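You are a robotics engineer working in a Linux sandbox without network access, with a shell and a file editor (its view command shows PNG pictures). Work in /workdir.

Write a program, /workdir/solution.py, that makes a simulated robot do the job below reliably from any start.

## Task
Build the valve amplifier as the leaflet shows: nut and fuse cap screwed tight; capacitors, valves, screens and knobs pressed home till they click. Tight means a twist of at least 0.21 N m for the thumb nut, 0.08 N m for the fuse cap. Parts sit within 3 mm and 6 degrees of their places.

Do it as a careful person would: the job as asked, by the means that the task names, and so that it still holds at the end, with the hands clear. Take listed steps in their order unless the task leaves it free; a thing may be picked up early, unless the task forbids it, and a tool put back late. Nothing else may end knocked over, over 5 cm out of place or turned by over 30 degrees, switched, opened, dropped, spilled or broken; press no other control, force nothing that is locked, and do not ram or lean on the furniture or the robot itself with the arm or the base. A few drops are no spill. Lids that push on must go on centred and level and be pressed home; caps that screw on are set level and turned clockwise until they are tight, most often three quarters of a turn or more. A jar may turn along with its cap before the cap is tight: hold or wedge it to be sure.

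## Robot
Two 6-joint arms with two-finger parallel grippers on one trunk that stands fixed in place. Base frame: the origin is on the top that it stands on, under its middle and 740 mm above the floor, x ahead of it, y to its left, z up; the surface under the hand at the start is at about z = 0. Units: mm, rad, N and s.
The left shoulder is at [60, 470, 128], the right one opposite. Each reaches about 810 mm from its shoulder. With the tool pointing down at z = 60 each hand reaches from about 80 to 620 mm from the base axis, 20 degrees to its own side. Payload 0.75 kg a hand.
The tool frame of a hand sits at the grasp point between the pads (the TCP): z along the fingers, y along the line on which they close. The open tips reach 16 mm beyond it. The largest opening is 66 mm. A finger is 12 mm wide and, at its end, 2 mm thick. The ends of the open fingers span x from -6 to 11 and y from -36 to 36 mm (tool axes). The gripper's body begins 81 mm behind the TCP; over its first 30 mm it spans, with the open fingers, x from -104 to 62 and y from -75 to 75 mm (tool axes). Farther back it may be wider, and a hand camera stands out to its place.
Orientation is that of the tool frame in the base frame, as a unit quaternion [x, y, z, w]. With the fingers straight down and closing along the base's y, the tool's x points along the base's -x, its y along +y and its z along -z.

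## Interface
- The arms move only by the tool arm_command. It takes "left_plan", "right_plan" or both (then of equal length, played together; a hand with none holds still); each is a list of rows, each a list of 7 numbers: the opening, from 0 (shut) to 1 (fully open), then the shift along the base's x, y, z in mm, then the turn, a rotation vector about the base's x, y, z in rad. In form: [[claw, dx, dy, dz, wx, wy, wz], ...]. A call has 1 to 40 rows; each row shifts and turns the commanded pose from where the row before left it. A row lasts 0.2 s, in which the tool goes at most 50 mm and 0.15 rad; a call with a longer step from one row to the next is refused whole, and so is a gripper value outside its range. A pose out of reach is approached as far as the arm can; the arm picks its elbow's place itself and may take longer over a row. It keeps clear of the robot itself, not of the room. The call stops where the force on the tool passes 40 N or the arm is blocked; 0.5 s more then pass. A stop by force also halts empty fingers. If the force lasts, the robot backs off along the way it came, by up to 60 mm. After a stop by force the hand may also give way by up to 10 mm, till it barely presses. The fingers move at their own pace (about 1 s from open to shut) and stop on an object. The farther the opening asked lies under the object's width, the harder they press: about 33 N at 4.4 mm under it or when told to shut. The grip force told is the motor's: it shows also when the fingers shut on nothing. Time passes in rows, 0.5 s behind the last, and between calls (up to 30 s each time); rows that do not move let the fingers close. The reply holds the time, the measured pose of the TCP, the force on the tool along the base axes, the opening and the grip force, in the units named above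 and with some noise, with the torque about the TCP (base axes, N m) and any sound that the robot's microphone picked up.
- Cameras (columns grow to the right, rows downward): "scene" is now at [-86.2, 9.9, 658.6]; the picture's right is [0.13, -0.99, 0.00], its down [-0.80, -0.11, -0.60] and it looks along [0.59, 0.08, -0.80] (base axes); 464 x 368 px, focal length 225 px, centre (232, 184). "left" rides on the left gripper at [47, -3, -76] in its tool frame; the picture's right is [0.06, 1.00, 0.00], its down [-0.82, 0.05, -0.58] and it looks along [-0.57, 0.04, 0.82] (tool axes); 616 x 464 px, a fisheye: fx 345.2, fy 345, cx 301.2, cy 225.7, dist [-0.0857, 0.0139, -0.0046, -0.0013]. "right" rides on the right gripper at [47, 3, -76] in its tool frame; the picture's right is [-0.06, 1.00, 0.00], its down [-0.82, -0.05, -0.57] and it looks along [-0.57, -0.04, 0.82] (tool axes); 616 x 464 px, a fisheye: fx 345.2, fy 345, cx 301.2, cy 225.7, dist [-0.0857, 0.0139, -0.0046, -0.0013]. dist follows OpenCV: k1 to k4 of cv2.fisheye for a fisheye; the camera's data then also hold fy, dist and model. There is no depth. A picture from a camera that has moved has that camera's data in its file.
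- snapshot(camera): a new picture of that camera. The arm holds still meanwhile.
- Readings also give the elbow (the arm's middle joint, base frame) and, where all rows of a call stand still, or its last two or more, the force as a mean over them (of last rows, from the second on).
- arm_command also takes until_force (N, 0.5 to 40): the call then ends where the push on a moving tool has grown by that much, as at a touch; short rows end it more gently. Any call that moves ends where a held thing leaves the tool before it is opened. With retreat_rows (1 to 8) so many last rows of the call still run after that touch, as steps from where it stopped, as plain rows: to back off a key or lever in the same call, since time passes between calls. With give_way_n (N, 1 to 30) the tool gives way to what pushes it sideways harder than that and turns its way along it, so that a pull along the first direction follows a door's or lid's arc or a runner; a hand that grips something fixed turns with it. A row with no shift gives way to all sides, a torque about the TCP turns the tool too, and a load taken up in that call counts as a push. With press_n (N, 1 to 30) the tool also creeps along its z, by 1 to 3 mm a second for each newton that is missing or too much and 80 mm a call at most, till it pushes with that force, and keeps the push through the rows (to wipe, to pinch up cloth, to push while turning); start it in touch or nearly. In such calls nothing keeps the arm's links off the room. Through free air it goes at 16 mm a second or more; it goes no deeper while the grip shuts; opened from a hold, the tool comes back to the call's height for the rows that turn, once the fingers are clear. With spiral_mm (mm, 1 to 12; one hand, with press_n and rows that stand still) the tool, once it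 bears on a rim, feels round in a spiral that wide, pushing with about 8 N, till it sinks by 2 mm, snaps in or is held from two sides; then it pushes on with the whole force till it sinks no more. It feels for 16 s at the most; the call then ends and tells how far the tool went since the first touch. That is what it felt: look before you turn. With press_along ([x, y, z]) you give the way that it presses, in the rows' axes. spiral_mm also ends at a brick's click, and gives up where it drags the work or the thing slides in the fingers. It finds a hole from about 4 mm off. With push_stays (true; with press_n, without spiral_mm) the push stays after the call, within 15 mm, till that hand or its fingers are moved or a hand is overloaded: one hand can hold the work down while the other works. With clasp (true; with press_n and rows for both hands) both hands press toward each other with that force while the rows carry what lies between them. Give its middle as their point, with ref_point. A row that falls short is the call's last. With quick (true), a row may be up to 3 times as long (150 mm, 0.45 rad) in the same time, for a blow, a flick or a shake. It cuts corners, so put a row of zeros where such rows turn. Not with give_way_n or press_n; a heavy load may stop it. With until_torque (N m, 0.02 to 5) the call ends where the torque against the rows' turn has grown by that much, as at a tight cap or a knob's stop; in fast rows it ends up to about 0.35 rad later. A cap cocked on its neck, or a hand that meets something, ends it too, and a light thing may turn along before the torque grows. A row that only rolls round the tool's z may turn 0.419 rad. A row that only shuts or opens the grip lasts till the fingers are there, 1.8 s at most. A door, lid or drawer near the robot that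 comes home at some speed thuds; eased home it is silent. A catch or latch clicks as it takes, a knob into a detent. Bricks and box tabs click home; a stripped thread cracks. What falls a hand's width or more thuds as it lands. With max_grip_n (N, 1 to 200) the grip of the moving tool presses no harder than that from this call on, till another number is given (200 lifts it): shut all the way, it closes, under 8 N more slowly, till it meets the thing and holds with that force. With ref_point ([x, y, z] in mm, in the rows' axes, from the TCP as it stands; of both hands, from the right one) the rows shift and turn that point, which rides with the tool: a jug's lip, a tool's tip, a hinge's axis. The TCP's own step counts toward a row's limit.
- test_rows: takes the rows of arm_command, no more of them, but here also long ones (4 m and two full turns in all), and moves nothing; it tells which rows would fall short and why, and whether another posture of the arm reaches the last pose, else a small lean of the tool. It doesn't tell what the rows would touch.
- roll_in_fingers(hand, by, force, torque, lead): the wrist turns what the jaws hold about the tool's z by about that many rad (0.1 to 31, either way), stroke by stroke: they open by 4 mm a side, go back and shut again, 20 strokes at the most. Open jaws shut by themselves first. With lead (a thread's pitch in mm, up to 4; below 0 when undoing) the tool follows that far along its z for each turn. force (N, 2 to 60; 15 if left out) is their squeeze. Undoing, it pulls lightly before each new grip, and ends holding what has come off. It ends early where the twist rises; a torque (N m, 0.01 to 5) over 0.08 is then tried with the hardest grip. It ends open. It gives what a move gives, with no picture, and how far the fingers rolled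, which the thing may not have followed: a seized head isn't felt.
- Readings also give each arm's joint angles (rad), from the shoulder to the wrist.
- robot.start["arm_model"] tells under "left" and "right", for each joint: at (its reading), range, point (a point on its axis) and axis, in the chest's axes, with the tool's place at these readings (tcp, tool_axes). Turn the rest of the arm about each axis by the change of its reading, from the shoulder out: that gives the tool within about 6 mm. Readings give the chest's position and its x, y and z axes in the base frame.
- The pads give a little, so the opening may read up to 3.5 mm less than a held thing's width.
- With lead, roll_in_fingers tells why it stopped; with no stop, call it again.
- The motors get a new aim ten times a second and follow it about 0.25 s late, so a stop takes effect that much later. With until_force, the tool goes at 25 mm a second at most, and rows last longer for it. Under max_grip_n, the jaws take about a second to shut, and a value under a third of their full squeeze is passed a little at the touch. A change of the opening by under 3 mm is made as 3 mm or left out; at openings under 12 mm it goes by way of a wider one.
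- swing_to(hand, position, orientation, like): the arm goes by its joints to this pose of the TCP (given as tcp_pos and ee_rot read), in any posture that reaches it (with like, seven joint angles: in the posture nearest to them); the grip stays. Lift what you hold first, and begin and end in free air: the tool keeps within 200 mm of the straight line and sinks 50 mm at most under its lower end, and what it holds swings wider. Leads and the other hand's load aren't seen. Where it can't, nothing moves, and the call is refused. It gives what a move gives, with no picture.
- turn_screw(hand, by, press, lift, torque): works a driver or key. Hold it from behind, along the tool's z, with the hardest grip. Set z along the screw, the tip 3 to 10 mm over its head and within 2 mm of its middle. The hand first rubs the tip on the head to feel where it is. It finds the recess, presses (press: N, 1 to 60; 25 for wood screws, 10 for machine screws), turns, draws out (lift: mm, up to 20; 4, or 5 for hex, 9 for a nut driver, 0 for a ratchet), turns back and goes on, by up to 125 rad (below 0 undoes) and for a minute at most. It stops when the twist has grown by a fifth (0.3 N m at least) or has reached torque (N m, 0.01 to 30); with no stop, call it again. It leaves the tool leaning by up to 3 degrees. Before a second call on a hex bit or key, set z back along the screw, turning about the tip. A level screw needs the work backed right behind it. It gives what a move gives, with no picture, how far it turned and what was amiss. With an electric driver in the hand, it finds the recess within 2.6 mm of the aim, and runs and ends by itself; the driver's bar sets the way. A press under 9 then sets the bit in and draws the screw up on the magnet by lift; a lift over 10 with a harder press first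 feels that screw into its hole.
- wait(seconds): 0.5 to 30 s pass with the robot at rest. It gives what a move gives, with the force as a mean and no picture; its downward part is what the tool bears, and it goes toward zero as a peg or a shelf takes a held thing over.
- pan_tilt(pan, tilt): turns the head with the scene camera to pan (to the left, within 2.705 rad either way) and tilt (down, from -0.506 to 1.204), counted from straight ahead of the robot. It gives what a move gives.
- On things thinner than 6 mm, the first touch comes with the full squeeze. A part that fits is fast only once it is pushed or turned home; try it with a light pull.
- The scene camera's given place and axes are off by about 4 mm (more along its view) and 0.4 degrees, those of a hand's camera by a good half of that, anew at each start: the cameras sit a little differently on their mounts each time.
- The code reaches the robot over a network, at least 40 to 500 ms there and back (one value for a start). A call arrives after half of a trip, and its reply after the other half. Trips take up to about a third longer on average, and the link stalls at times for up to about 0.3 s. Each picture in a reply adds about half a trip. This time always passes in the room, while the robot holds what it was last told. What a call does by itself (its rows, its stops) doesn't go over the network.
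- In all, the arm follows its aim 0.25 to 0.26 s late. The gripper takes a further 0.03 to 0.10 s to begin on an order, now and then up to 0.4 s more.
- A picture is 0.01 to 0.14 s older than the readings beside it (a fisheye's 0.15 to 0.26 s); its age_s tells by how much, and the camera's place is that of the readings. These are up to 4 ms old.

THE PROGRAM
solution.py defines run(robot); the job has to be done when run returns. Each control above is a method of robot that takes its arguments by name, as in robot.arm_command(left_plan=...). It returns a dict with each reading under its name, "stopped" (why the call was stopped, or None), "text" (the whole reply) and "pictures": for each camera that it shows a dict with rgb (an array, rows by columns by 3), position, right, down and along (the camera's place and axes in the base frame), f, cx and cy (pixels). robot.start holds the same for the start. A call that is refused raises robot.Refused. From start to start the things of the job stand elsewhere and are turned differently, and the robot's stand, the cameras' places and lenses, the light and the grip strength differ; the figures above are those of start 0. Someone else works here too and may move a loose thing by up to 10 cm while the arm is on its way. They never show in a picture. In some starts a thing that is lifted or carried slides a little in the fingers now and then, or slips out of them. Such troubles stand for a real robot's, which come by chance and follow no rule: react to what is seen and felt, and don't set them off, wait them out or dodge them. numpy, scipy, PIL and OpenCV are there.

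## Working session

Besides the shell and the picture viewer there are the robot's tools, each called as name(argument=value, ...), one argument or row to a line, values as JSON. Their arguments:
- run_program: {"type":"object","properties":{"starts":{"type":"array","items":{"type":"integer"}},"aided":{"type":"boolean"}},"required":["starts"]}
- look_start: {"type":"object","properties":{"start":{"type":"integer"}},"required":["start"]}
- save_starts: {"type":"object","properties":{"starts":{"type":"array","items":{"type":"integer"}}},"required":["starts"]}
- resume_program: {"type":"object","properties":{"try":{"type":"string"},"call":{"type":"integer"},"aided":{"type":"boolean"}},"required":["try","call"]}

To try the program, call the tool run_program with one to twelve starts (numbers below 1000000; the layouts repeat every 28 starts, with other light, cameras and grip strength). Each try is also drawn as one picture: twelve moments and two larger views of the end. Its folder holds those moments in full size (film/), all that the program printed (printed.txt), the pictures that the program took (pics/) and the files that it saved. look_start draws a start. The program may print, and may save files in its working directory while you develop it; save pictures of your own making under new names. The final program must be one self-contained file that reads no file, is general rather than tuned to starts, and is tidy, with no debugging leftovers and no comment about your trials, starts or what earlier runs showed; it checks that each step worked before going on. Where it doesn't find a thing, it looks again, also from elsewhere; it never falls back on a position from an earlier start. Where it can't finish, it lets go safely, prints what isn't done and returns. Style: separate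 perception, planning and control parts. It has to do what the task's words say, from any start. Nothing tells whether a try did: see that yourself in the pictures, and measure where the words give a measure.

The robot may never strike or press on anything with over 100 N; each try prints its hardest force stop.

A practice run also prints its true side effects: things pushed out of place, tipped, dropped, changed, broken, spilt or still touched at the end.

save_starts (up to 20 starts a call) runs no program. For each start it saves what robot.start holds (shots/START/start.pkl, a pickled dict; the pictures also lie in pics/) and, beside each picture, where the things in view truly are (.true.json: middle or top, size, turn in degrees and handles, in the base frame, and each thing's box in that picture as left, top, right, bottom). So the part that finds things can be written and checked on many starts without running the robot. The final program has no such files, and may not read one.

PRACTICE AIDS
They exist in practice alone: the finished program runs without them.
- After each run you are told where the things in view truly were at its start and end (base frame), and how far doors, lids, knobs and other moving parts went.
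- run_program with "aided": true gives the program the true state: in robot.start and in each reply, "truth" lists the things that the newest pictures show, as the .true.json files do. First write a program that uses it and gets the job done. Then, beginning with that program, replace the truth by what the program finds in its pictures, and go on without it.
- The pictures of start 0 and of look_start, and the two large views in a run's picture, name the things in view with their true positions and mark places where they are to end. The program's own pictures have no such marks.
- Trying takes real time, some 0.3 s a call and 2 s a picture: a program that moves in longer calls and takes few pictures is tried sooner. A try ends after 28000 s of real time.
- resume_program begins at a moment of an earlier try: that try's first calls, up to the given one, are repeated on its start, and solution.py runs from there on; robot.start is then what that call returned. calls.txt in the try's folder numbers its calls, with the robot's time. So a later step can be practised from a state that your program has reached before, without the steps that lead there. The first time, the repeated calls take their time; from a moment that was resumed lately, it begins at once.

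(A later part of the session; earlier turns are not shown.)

View /workdir/v/all0.png

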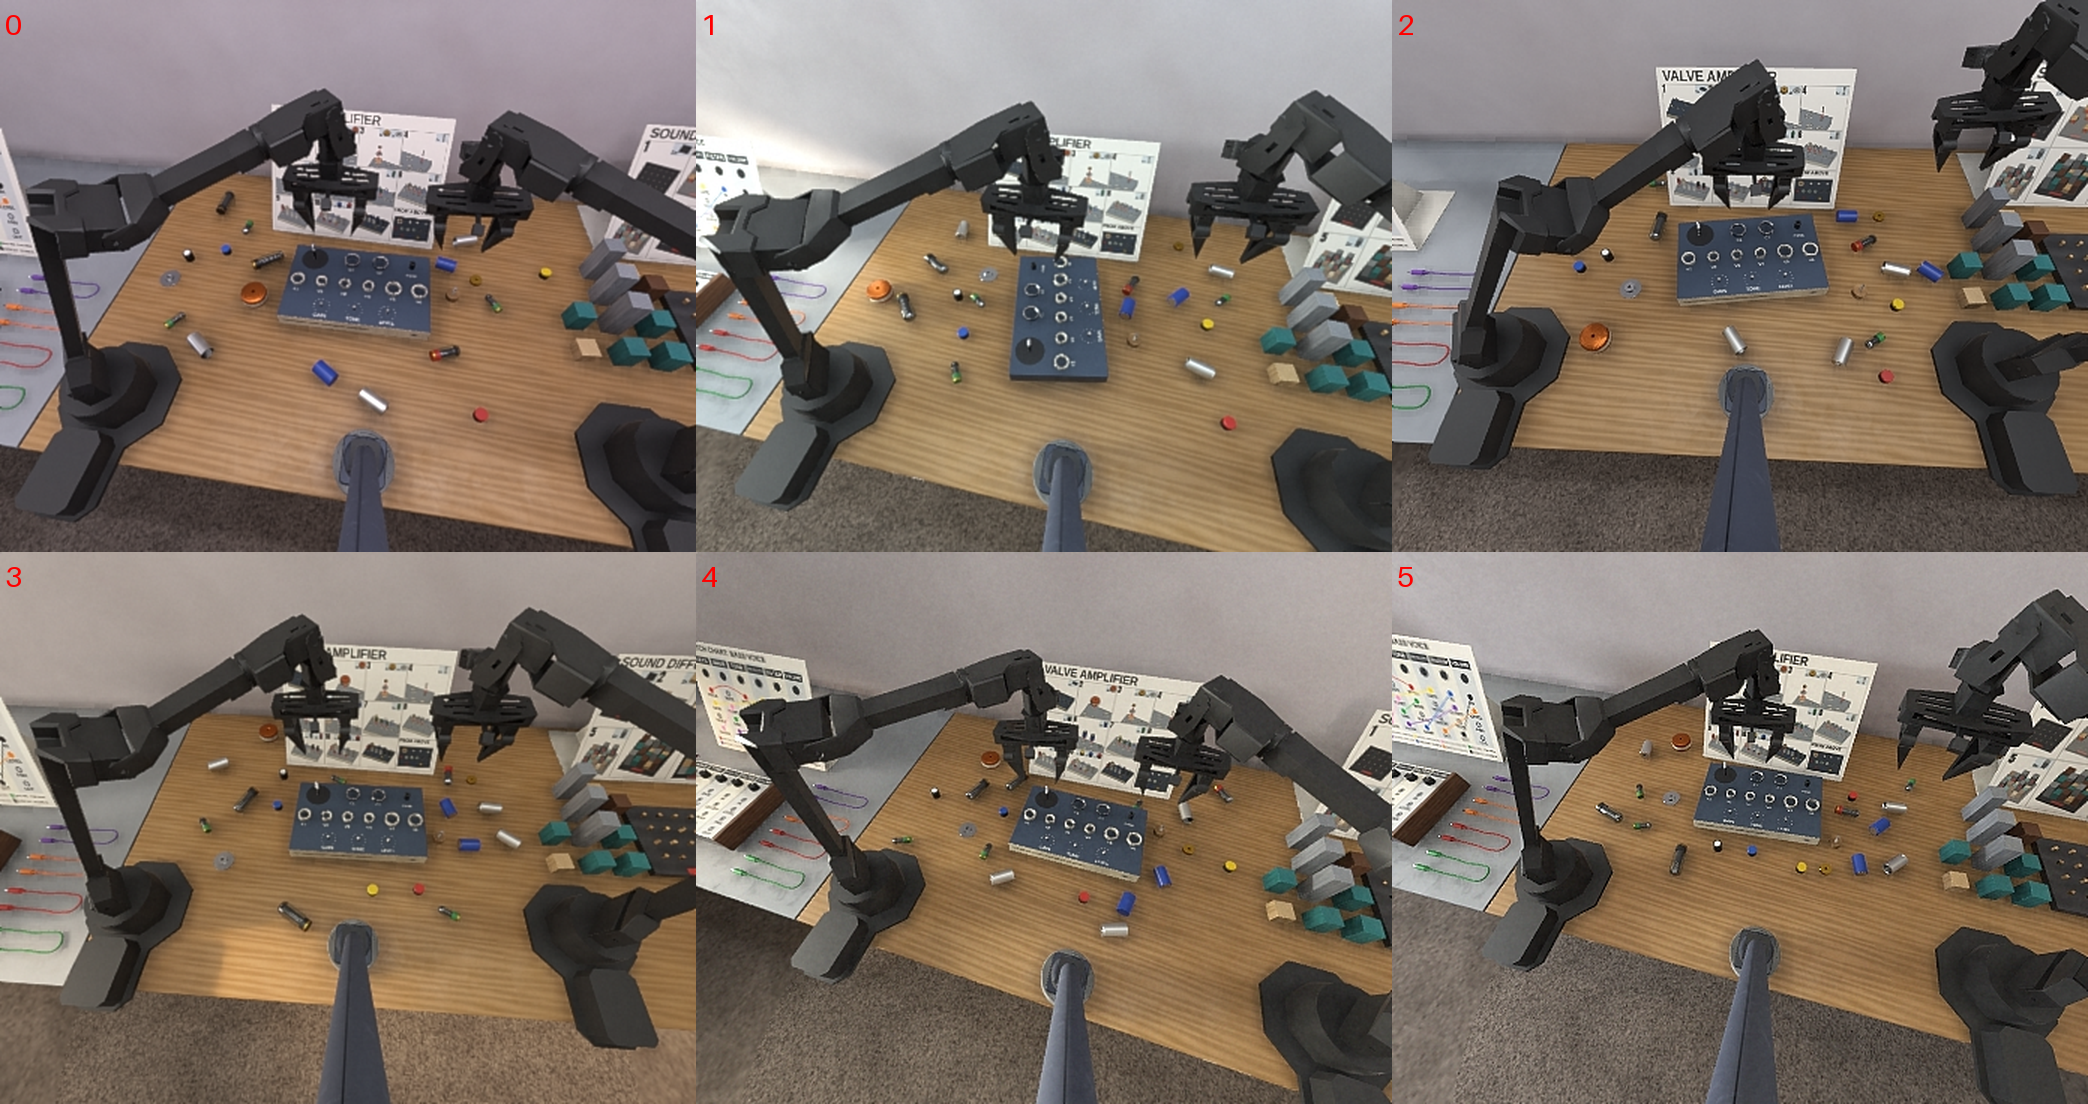

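View /workdir/v/all1.png

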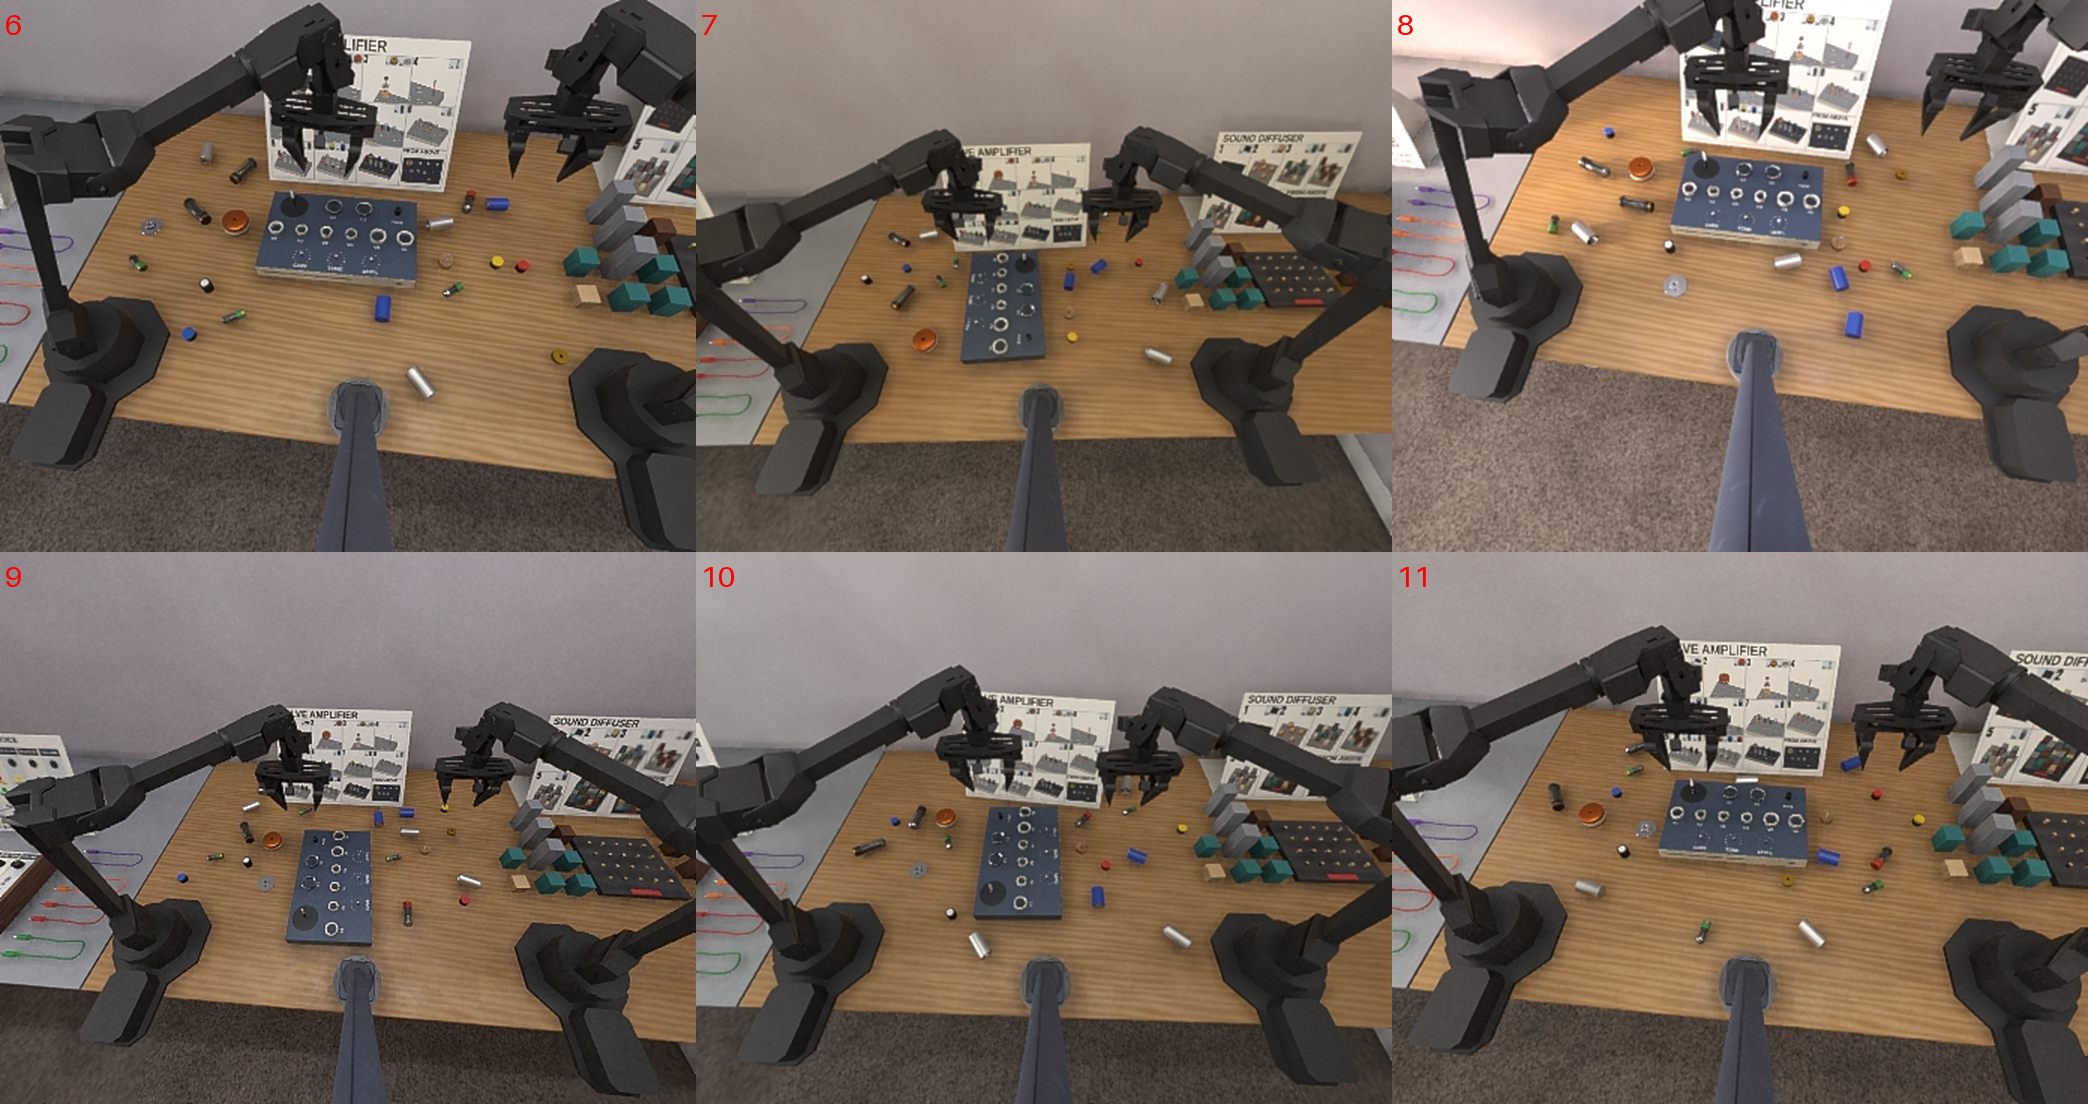

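View /workdir/v/all2.png

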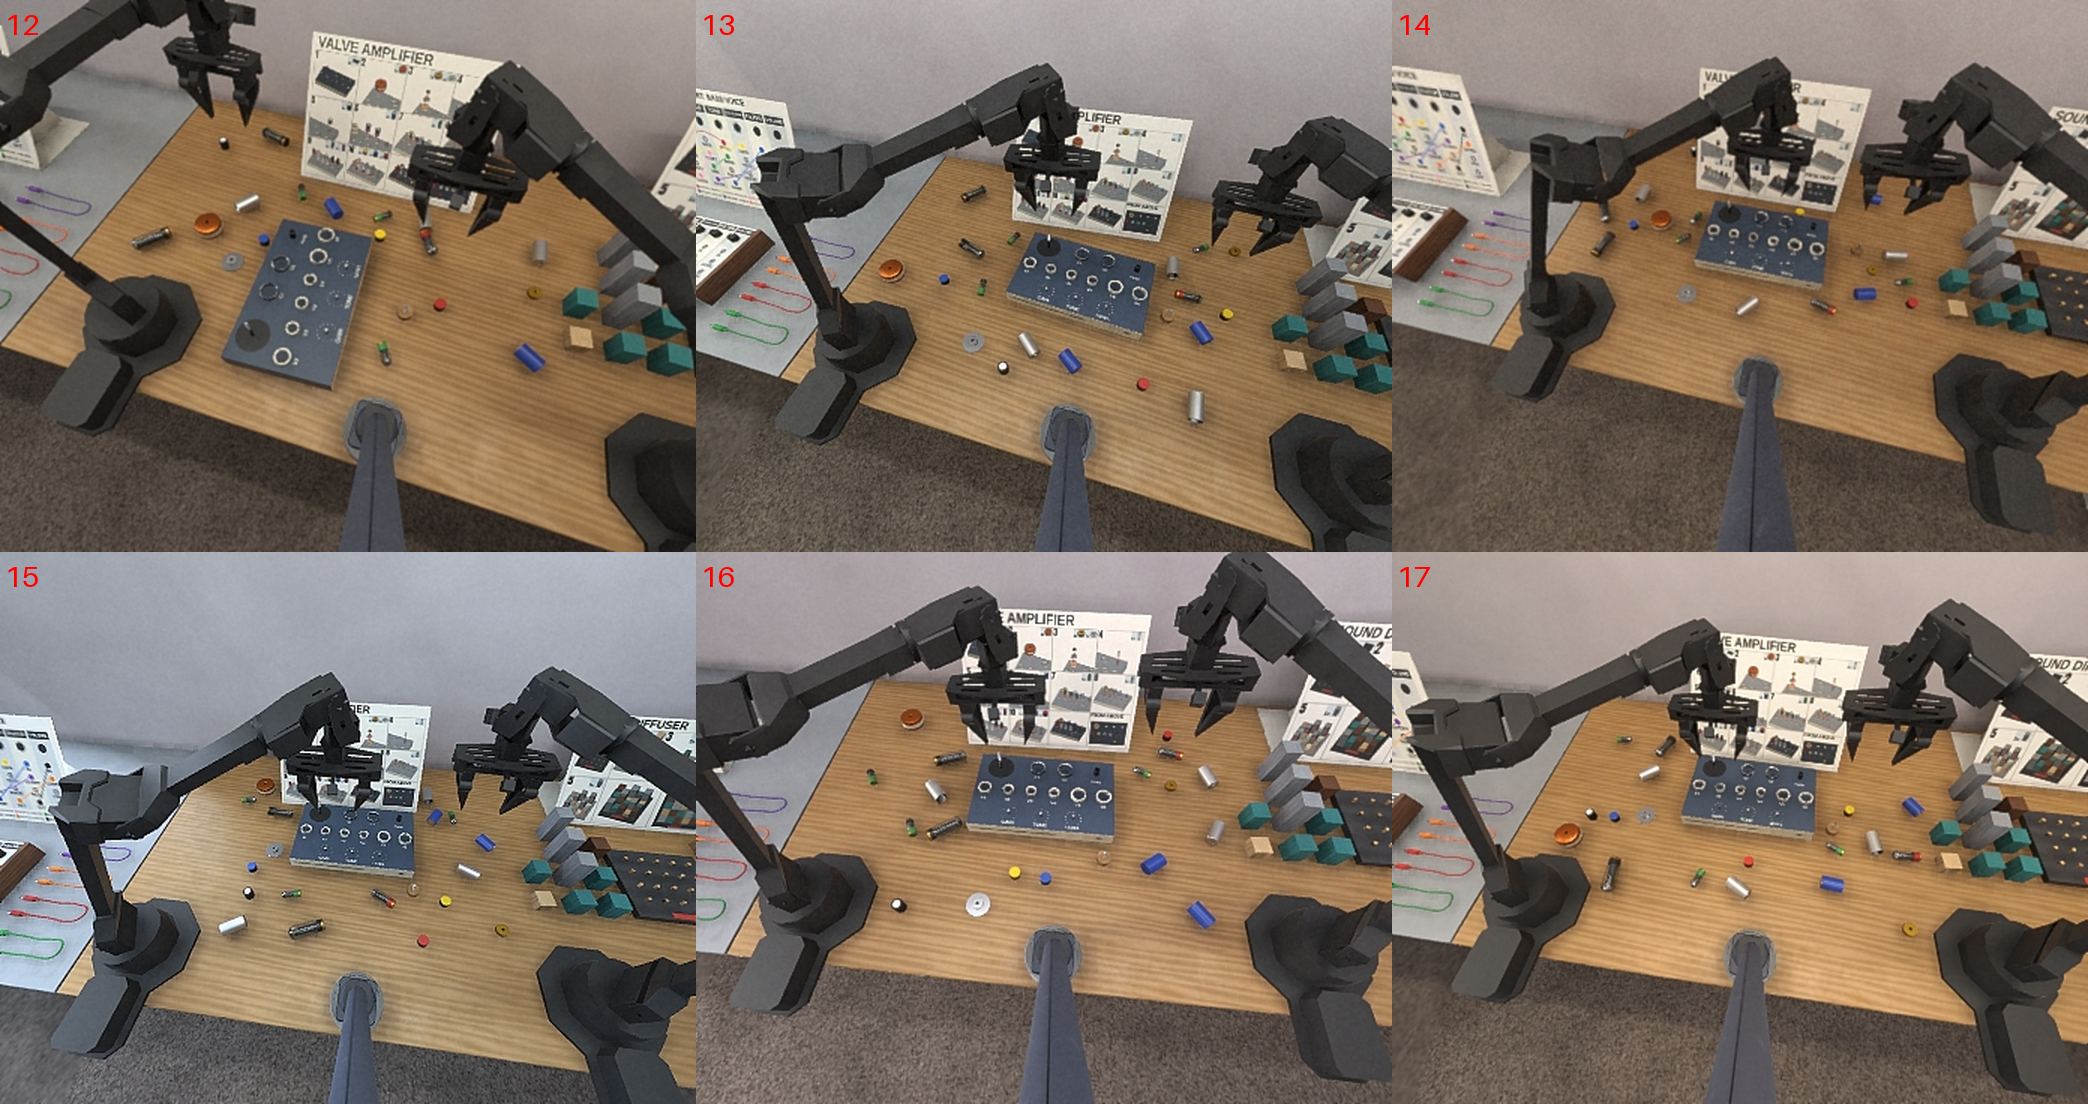

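View /workdir/v/all3.png

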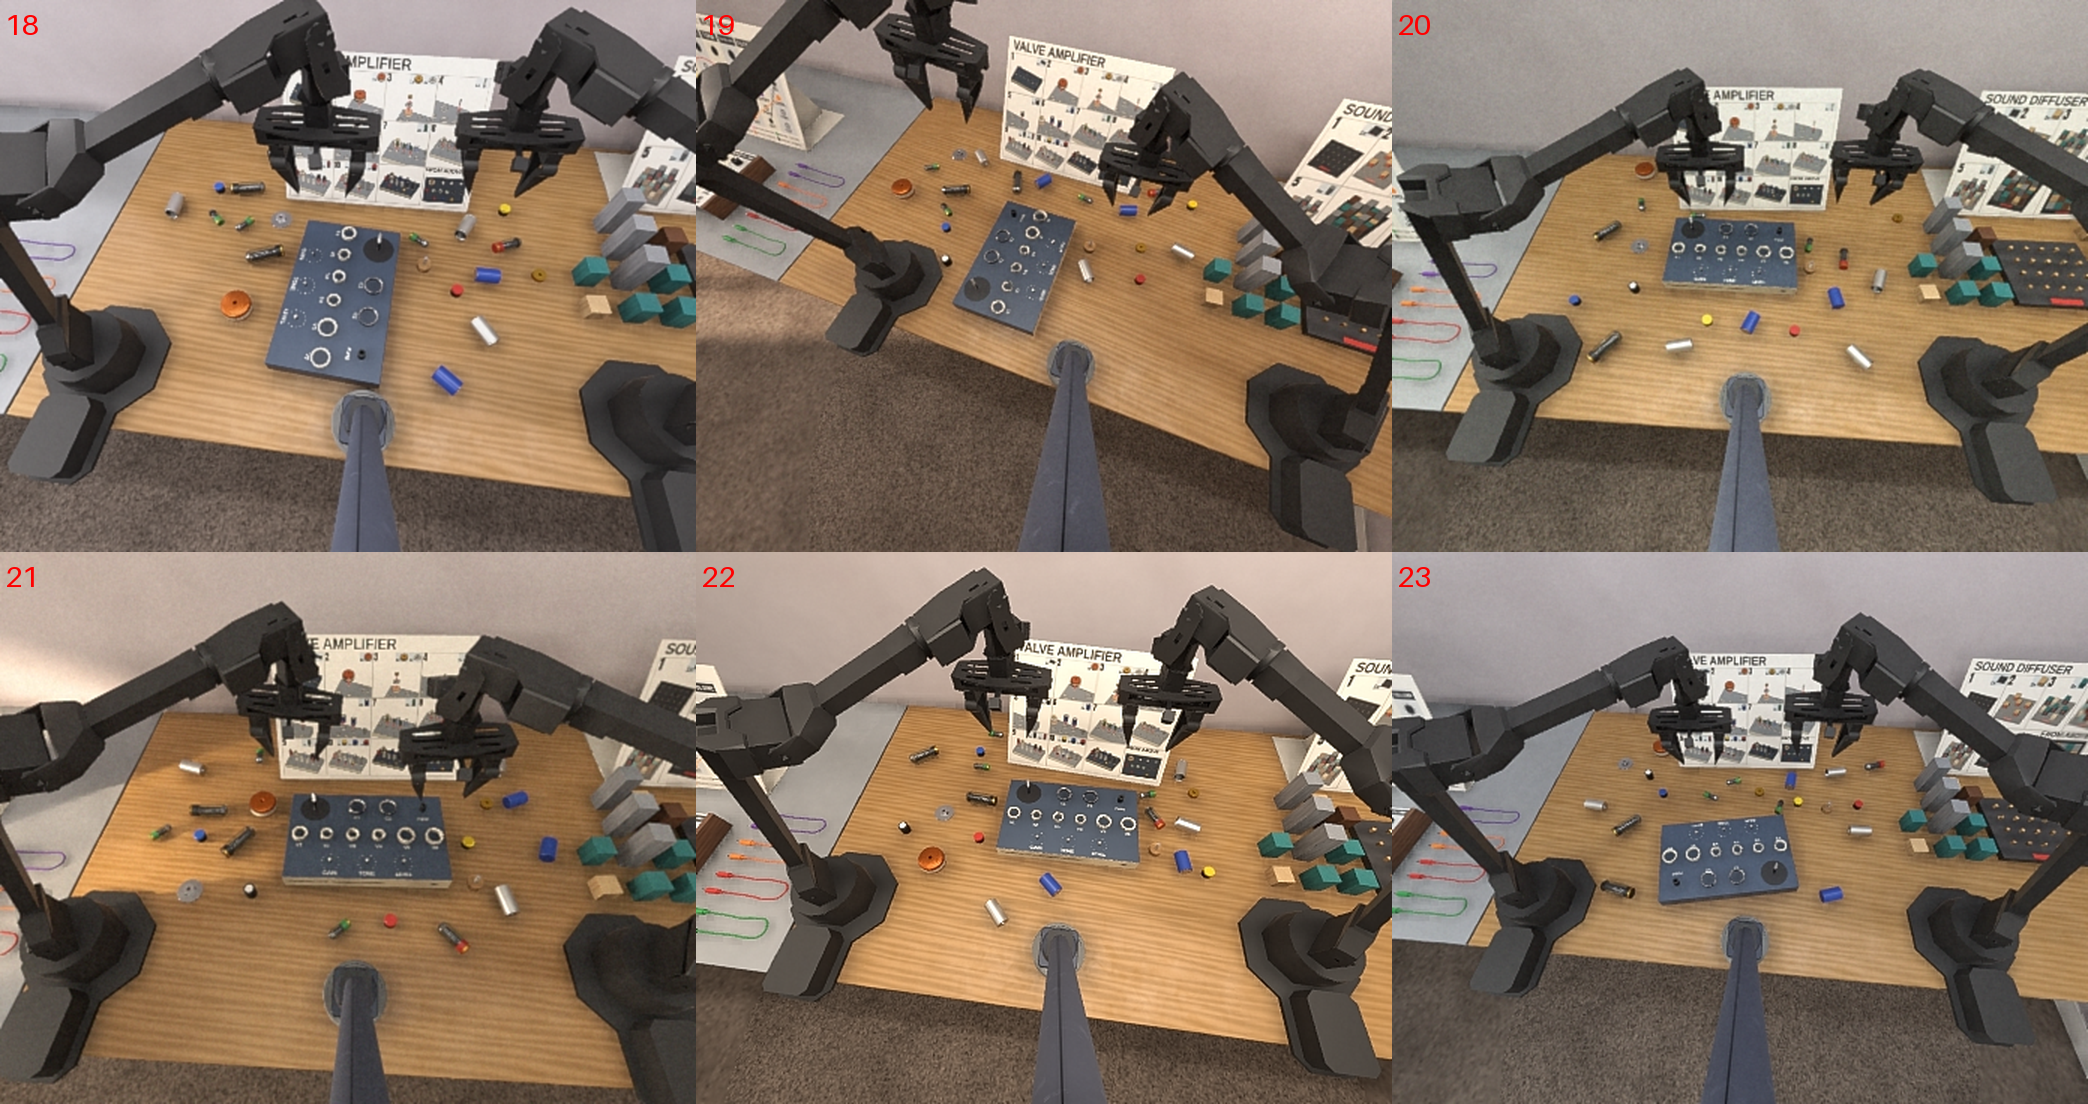

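View /workdir/v/all4.png

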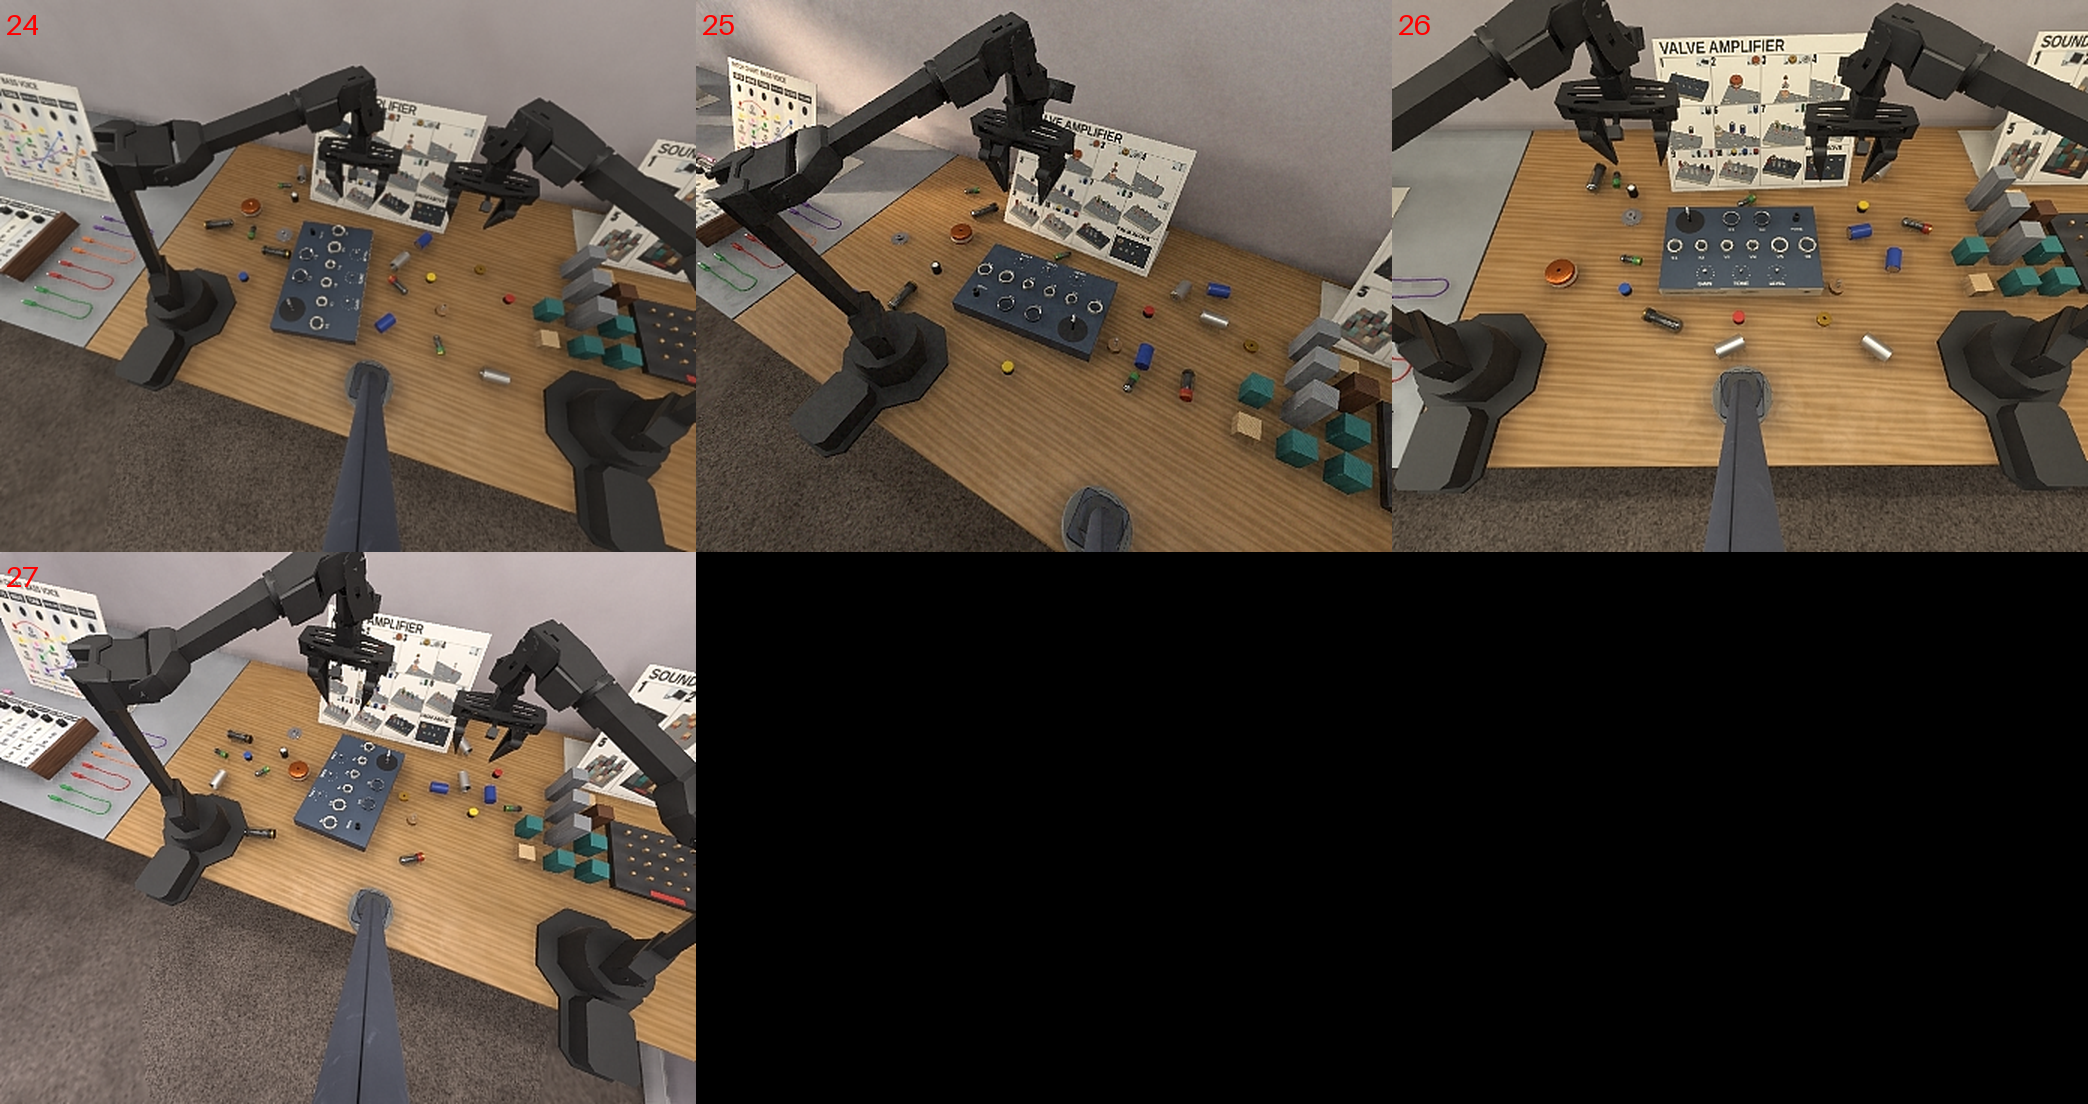

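```bash
cd /workdir; cat > solution.py <<'EOF'
import numpy as np, pickle, time
from scipy.spatial.transform import Rotation as Rot
def Rdown(yaw=0,pitch=0):
    R0=np.diag([-1.,1,-1])
    return Rot.from_euler('z',yaw).as_matrix()@Rot.from_euler('y',pitch).as_matrix()@R0
class A:
    def __init__(s,robot,h):
        s.r=robot;s.h=h;d=robot.start
        s.p=np.array(d[h+'_tcp_pos']);s.R=Rot.from_quat(d[h+'_ee_rot']).as_matrix();s.g=1.0
    def go(s,p,R,step=40,**k):
        p=np.array(p,float)
        w=Rot.from_matrix(R@s.R.T).as_rotvec();d=p-s.p
        n=int(max(1,np.ceil(np.linalg.norm(d)/step),np.ceil(np.linalg.norm(w)/0.14)))
        rows=[[s.g,*(d/n),*(w/n)]]*n
        t=time.time()
        o=s.r.arm_command(**{s.h+'_plan':[list(map(float,r)) for r in rows]},**k)
        s.p=p;s.R=R
        print('GO',s.h,p,n,'real',time.time()-t,list(o.get('pictures',{})));print(o['text'])
        return o
def run(robot):
    print(dir(robot))
    print(robot.start.get('truth'))
    L=A(robot,'left');R=A(robot,'right')
    R.go([300,-300,250],Rdown(0))
    L.go([300,60,250],Rdown(0))
    o=robot.snapshot(camera='left'); print(o['text']); print(o.keys()); print(o.get('truth'))
    L.go([380,30,250],Rdown(0,-0.6))
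    robot.snapshot(camera='left')
    L.go([430,30,220],Rdown(0,-0.6))
    robot.snapshot(camera='left')
    L.go([430,100,170],Rdown(0,-0.6))
    robot.snapshot(camera='left')
    L.go([430,-40,170],Rdown(0,-0.6))
    robot.snapshot(camera='left')
    L.go([430,100,280],Rdown(0,-0.6))
    robot.snapshot(camera='left')
    L.go([430,-40,280],Rdown(0,-0.6))
    robot.snapshot(camera='left')
    L.go([300,300,250],Rdown(0))
    o=robot.snapshot(camera='scene')
    o=robot.test_rows(left_plan=[[1,0,0,-200,0,0,0],[1,0,0,0,0,1.5,0]]); print(o)
EOF
```

```text
(no output)
```

run_program(
  starts=[0],
  aided=true,
)

```text
start 0: the program ran to its end; ended at 15 s after 18 calls; force stops 0; side effects: none; picture: runs/004_start0/film.png
truly, at the start (base frame, mm): amplifier chassis middle [348.0, 50.0, 46.0], turned -90.0 degrees; ring transformer middle [306.0, 281.0, 15.0], turned -163.0 degrees; clamp disc middle [333.0, 503.0, 6.0], turned -27.0 degrees; fuse middle [368.0, -166.0, 20.0], turned -111.0 degrees; thumb nut middle [416.0, -222.0, 7.0], turned 70.0 degrees; blue capacitor middle [147.0, 90.0, 15.0], turned -35.0 degrees; blue capacitor middle [451.0, -152.0, 15.0], turned 165.0 degrees; red rectifier valve middle [221.0, -144.0, 13.0], turned 112.0 degrees; large black valve middle [598.0, 454.0, 16.0], turned 178.0 degrees; large black valve middle [409.0, 277.0, 16.0], turned 124.0 degrees; small green valve middle [514.0, 365.0, 10.0], turned -3.0 degrees; valve screen middle [107.0, -8.0, 15.0], turned 62.0 degrees; small green valve middle [358.0, -254.0, 10.0], turned -146.0 degrees; valve screen middle [171.0, 355.0, 15.0], turned -126.0 degrees; small green valve middle [223.0, 435.0, 10.0], turned 142.0 degrees; valve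 screen middle [537.0, -204.0, 15.0], turned 108.0 degrees
truly, at the end (base frame, mm): amplifier chassis middle [348.0, 50.0, 46.0], turned -90.0 degrees; ring transformer middle [306.0, 281.0, 15.0], turned -163.0 degrees; clamp disc middle [333.0, 503.0, 6.0], turned -27.0 degrees; fuse middle [368.0, -166.0, 20.0], turned -111.0 degrees; thumb nut middle [416.0, -222.0, 7.0], turned 70.0 degrees; blue capacitor middle [147.0, 90.0, 15.0], turned -35.0 degrees; blue capacitor middle [451.0, -152.0, 15.0], turned 165.0 degrees; red rectifier valve middle [221.0, -144.0, 13.0], turned 112.0 degrees; large black valve middle [598.0, 454.0, 16.0], turned 178.0 degrees; large black valve middle [409.0, 277.0, 16.0], turned 124.0 degrees; small green valve middle [514.0, 365.0, 10.0], turned -3.0 degrees; valve screen middle [107.0, -8.0, 15.0], turned 62.0 degrees; small green valve middle [358.0, -254.0, 10.0], turned -146.0 degrees; valve screen middle [171.0, 355.0, 15.0], turned -126.0 degrees; small green valve middle [223.0, 435.0, 10.0], turned 142.0 degrees; valve screen middle [537.0, -204.0, 15.0], turned 108.0 degrees
2.618]
chest position: [0.1, -0.0, 128.1]
chest axes: [[1.0, 0.0, 0.0], [0.0, 1.0, 0.0], [0.0, 0.0, 1.0]]
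head pan, tilt: [0.133, 0.932]
{'stopped': None, 'text': 'every row is in reach', 'every row is in reach': '', 'truth': [{'name': 'amplifier chassis', 'centre': [348.0, 50.0, 46.0], 'size': [320.0, 200.0, 92.0], 'yaw': -90.0, 'tilt': 0, 'foot_top_z': [0.0, 92.0]}, {'name': 'ring transformer', 'centre': [306.0, 281.0, 15.0], 'size': [58.0, 58.0, 30.0], 'yaw': -163.0, 'tilt': 0, 'foot_top_z': [0.0, 30.0]}, {'name': 'clamp disc', 'centre': [333.0, 503.0, 6.0], 'size': [48.0, 48.0, 11.0], 'yaw': -27.0, 'tilt': 0, 'foot_top_z': [0.0, 11.0]}, {'name': 'fuse', 'centre': [368.0, -166.0, 20.0], 'size': [6.0, 6.0, 32.0], 'yaw': -111.0, 'tilt': 0, 'foot_top_z': [4.0, 36.0]}, {'name': 'thumb nut', 'centre': [416.0, -222.0, 7.0], 'size': [28.0, 28.0, 14.0], 'yaw': 70.0, 'tilt': 0, 'foot_top_z': [0.0, 14.0]}, {'name': 'blue capacitor', 'centre': [147.0, 90.0, 15.0], 'size': [30.0, 30.0, 46.0], 'yaw': -35.0, 'tilt': 90, 'foot_top_z': [0.0, 30.0]}, {'name': 'blue capacitor', 'centre': [451.0, -152.0, 15.0], 'size': [30.0, 30.0, 46.0], 'yaw': 165.0, 'tilt': 90, 'foot_top_z': [0.0, 30.0]}, {'name': 'red rectifier valve', 'centre': [221.0, -144.0, 13.0], 'size': [26.0, 26.0, 62.0], 'yaw': 112.0, 'tilt': 90, 'foot_top_z': [0.0, 26.0]}, {'name': 'large black valve', 'centre': [598.0, 454.0, 16.0], 'size': [31.0, 31.0, 80.0], 'yaw': 178.0, 'tilt': 90, 'foot_top_z': [0.0, 31.0]}, {'name': 'large black valve', 'centre': [409.0, 277.0, 16.0], 'size': [31.0, 31.0, 80.0], 'yaw': 124.0, 'tilt': 90, 'foot_top_z': [0.0, 31.0]}, {'name': 'small green valve', 'centre': [514.0, 365.0, 10.0], 'size': [20.0, 20.0, 46.0], 'yaw': -3.0, 'tilt': 88, 'foot_top_z': [-1.0, 20.0]}, {'name': 'valve screen', 'centre': [107.0, -8.0, 15.0], 'size': [29.0, 29.0, 52.0], 'yaw': 62.0, 'tilt': 90, 'foot_top_z': [0.0, 29.0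]}, {'name': 'small green valve', 'centre': [358.0, -254.0, 10.0], 'size': [20.0, 20.0, 46.0], 'yaw': -146.0, 'tilt': 88, 'foot_top_z': [-1.0, 20.0]}, {'name': 'valve screen', 'centre': [171.0, 355.0, 15.0], 'size': [29.0, 29.0, 52.0], 'yaw': -126.0, 'tilt': 90, 'foot_top_z': [0.0, 29.0]}, {'name': 'small green valve', 'centre': [223.0, 435.0, 10.0], 'size': [20.0, 20.0, 46.0], 'yaw': 142.0, 'tilt': 88, 'foot_top_z': [-1.0, 20.0]}, {'name': 'valve screen', 'centre': [537.0, -204.0, 15.0], 'size': [29.0, 29.0, 52.0], 'yaw': 108.0, 'tilt': 90, 'foot_top_z': [0.0, 29.0]}], 'pictures': {}}
```

```bash
cd /workdir; ls runs/004_start0 runs/004_start0/*/ | head -80; cat runs/004_start0/calls.txt | cut -c1-200; head -c 300 runs/004_start0/printed.txt; grep -v "^\[{" runs/004_start0/printed.txt | grep -E "^(GO|t:|left_tcp|left_ee|left_ft|dict)" | cut -c1-400 | head -70
```

```text
runs/004_start0:
calls.txt
film
film.png
pics
printed.txt
solution.py

runs/004_start0/film/:
00_0s.png
01_0s.png
02_5s.png
03_5s.png
04_5s.png
05_12s.png
06_12s.png
07_14s.png
08_14s.png
09_14s.png
10_15s.png
11_15s.png

runs/004_start0/pics/:
000_left.json
000_left.png
000_right.json
000_right.png
000_scene.json
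000_scene.png
003_left.json
003_left.png
005_left.json
005_left.png
008_left.json
008_left.png
010_left.json
010_left.png
012_left.json
012_left.png
014_left.json
014_left.png
017_left.json
017_left.png
019_scene.json
019_scene.png
1 1.6 s arm_command
2 2.7 s arm_command
3 2.8 s snapshot
4 4.4 s arm_command
5 4.5 s snapshot
6 5.5 s arm_command
7 5.5 s snapshot
8 6.8 s arm_command
9 6.8 s snapshot
10 8.4 s arm_command
11 8.5 s snapshot
12 10.2 s arm_command
13 10.2 s snapshot
14 11.6 s arm_command
15 11.6 s snapshot
16 14.4 s arm_command
17 14.4 s snapshot
18 14.5 s test_rows
['Refused', '__class__', '__delattr__', '__dict__', '__dir__', '__doc__', '__eq__', '__firstlineno__', '__format__', '__ge__', '__getattr__', '__getattribute__', '__getstate__', '__gt__', '__hash__', '__init__', '__init_subclass__', '__le__', '__lt__', '__module__', '__ne__', '__new__', '__reduce__'GO right [ 300. -300.  250.] 5 real 1.5622780323028564 []
t: 1.6
left_tcp_pos: [339.8, 92.8, 225.3]
left_ee_rot: [0.004, 1.0, 0.007, -0.005]
left_ft_force: [-3.2, 2.9, -2.6]
GO left [300.  60. 250.] 2 real 1.175121545791626 []
t: 2.7
left_tcp_pos: [299.0, 58.4, 250.7]
left_ee_rot: [0.003, 1.0, -0.002, 0.001]
left_ft_force: [-5.4, 10.5, -5.6]
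dict_keys(['stopped', 'text', 'taken', 'truth', 'pictures'])
GO left [380.  30. 250.] 5 real 1.8266055583953857 []
t: 4.4
left_tcp_pos: [380.0, 30.8, 253.9]
left_ee_rot: [0.005, 0.956, -0.004, 0.295]
left_ft_force: [1.0, -0.9, 3.5]
GO left [430.  30. 220.] 2 real 1.2337050437927246 []
t: 5.5
left_tcp_pos: [429.7, 33.1, 218.4]
left_ee_rot: [0.003, 0.956, 0.003, 0.295]
left_ft_force: [-6.6, 10.0, -2.7]
GO left [430. 100. 170.] 3 real 1.3500497341156006 []
t: 6.8
left_tcp_pos: [429.4, 97.0, 162.2]
left_ee_rot: [0.007, 0.957, 0.005, 0.29]
left_ft_force: [6.9, -9.1, 1.3]
GO left [430. -40. 170.] 4 real 1.173663854598999 []
t: 8.4
left_tcp_pos: [428.9, -38.7, 169.8]
left_ee_rot: [0.006, 0.955, 0.001, 0.296]
left_ft_force: [-3.3, 6.1, -1.1]
GO left [430. 100. 280.] 5 real 1.2126080989837646 []
t: 10.2
left_tcp_pos: [434.8, 95.7, 273.5]
left_ee_rot: [0.005, 0.956, 0.002, 0.295]
left_ft_force: [6.5, -9.3, 4.0]
GO left [430. -40. 280.] 4 real 1.0304131507873535 []
t: 11.6
left_tcp_pos: [429.7, 21.0, 279.5]
left_ee_rot: [0.006, 0.955, -0.002, 0.296]
left_ft_force: [-3.8, 6.0, -2.8]
GO left [300. 300. 250.] 10 real 1.9088835716247559 []
t: 14.4
left_tcp_pos: [299.8, 362.3, 254.1]
left_ee_rot: [-0.001, 1.0, -0.005, 0.002]
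left_ft_force: [5.5, -2.5, 2.7]
```

```bash
cd /workdir; grep -A24 "GO left \[430. -40. 280" runs/004_start0/printed.txt | cut -c1-400; grep -B1 -A3 "^taken" runs/004_start0/printed.txt | cut -c1-300;  python3 -c "
from PIL import Image
W=Image.new('RGB',(1848,1392))
for i,n in enumerate(['012','014','008','010']):
    im=Image.open(f'runs/004_start0/pics/{n}_left.png').rotate(180).resize((924,696),Image.LANCZOS)
    W.paste(im,((i%2)*924,(i//2)*696))
W.save('v/a.png')
"
```

```text
GO left [430. -40. 280.] 4 real 1.0304131507873535 []
t: 11.6
left_tcp_pos: [429.7, 21.0, 279.5]
left_ee_rot: [0.006, 0.955, -0.002, 0.296]
left_ft_force: [-3.8, 6.0, -2.8]
left_moment: [-0.18, -0.07, -0.1]
left_finger_gap: 65.9
left_grasp_force: 0.0
left_joint angles: [1.049, 0.78, 0.0, 0.284, -0.513, 1.721, 0.866]
left_elbow: [186.0, 249.9, 299.0]
left hand out of reach, approached as far as the arm can: row 3 (row 3: the arm is stretched; short by 29.0 mm and 0.0 rad)
right_tcp_pos: [299.6, -297.7, 251.2]
right_ee_rot: [0.001, 1.0, 0.001, 0.0]
right_ft_force: [3.0, 2.9, 1.1]
right_moment: [0.02, -0.08, 0.0]
right_finger_gap: 65.9
right_grasp_force: 0.1
right_joint angles: [0.621, -0.211, 0.0, 1.724, 0.002, 1.628, 0.623]
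right_elbow: [55.9, -472.9, 433.9]
left joints allow a turn about the tool's z of: [3.84, -2.094]
chest position: [0.1, -0.0, 128.1]
chest axes: [[1.0, 0.0, 0.0], [0.0, 1.0, 0.0], [0.0, 0.0, 1.0]]
head pan, tilt: [0.133, 0.932]
GO left [300. 300. 250.] 10 real 1.9088835716247559 []
t: 14.4
head pan, tilt: [0.133, 0.932]
taken
dict_keys(['stopped', 'text', 'taken', 'truth', 'pictures'])
[{'name': 'amplifier chassis', 'centre': [348.0, 50.0, 46.0], 'size': [320.0, 200.0, 92.0], 'yaw': -90.0, 'tilt': 0, 'foot_top_z': [0.0, 92.0]}, {'name': 'ring transformer', 'centre': [306.0, 281.0, 15.0], 'size': [58.0, 58.0, 30.0], 'yaw': -163.0, 'tilt': 0, 'foot_top_z': [0.0, 30.0]}, {'name': 'cl
GO left [380.  30. 250.] 5 real 1.8266055583953857 []
```

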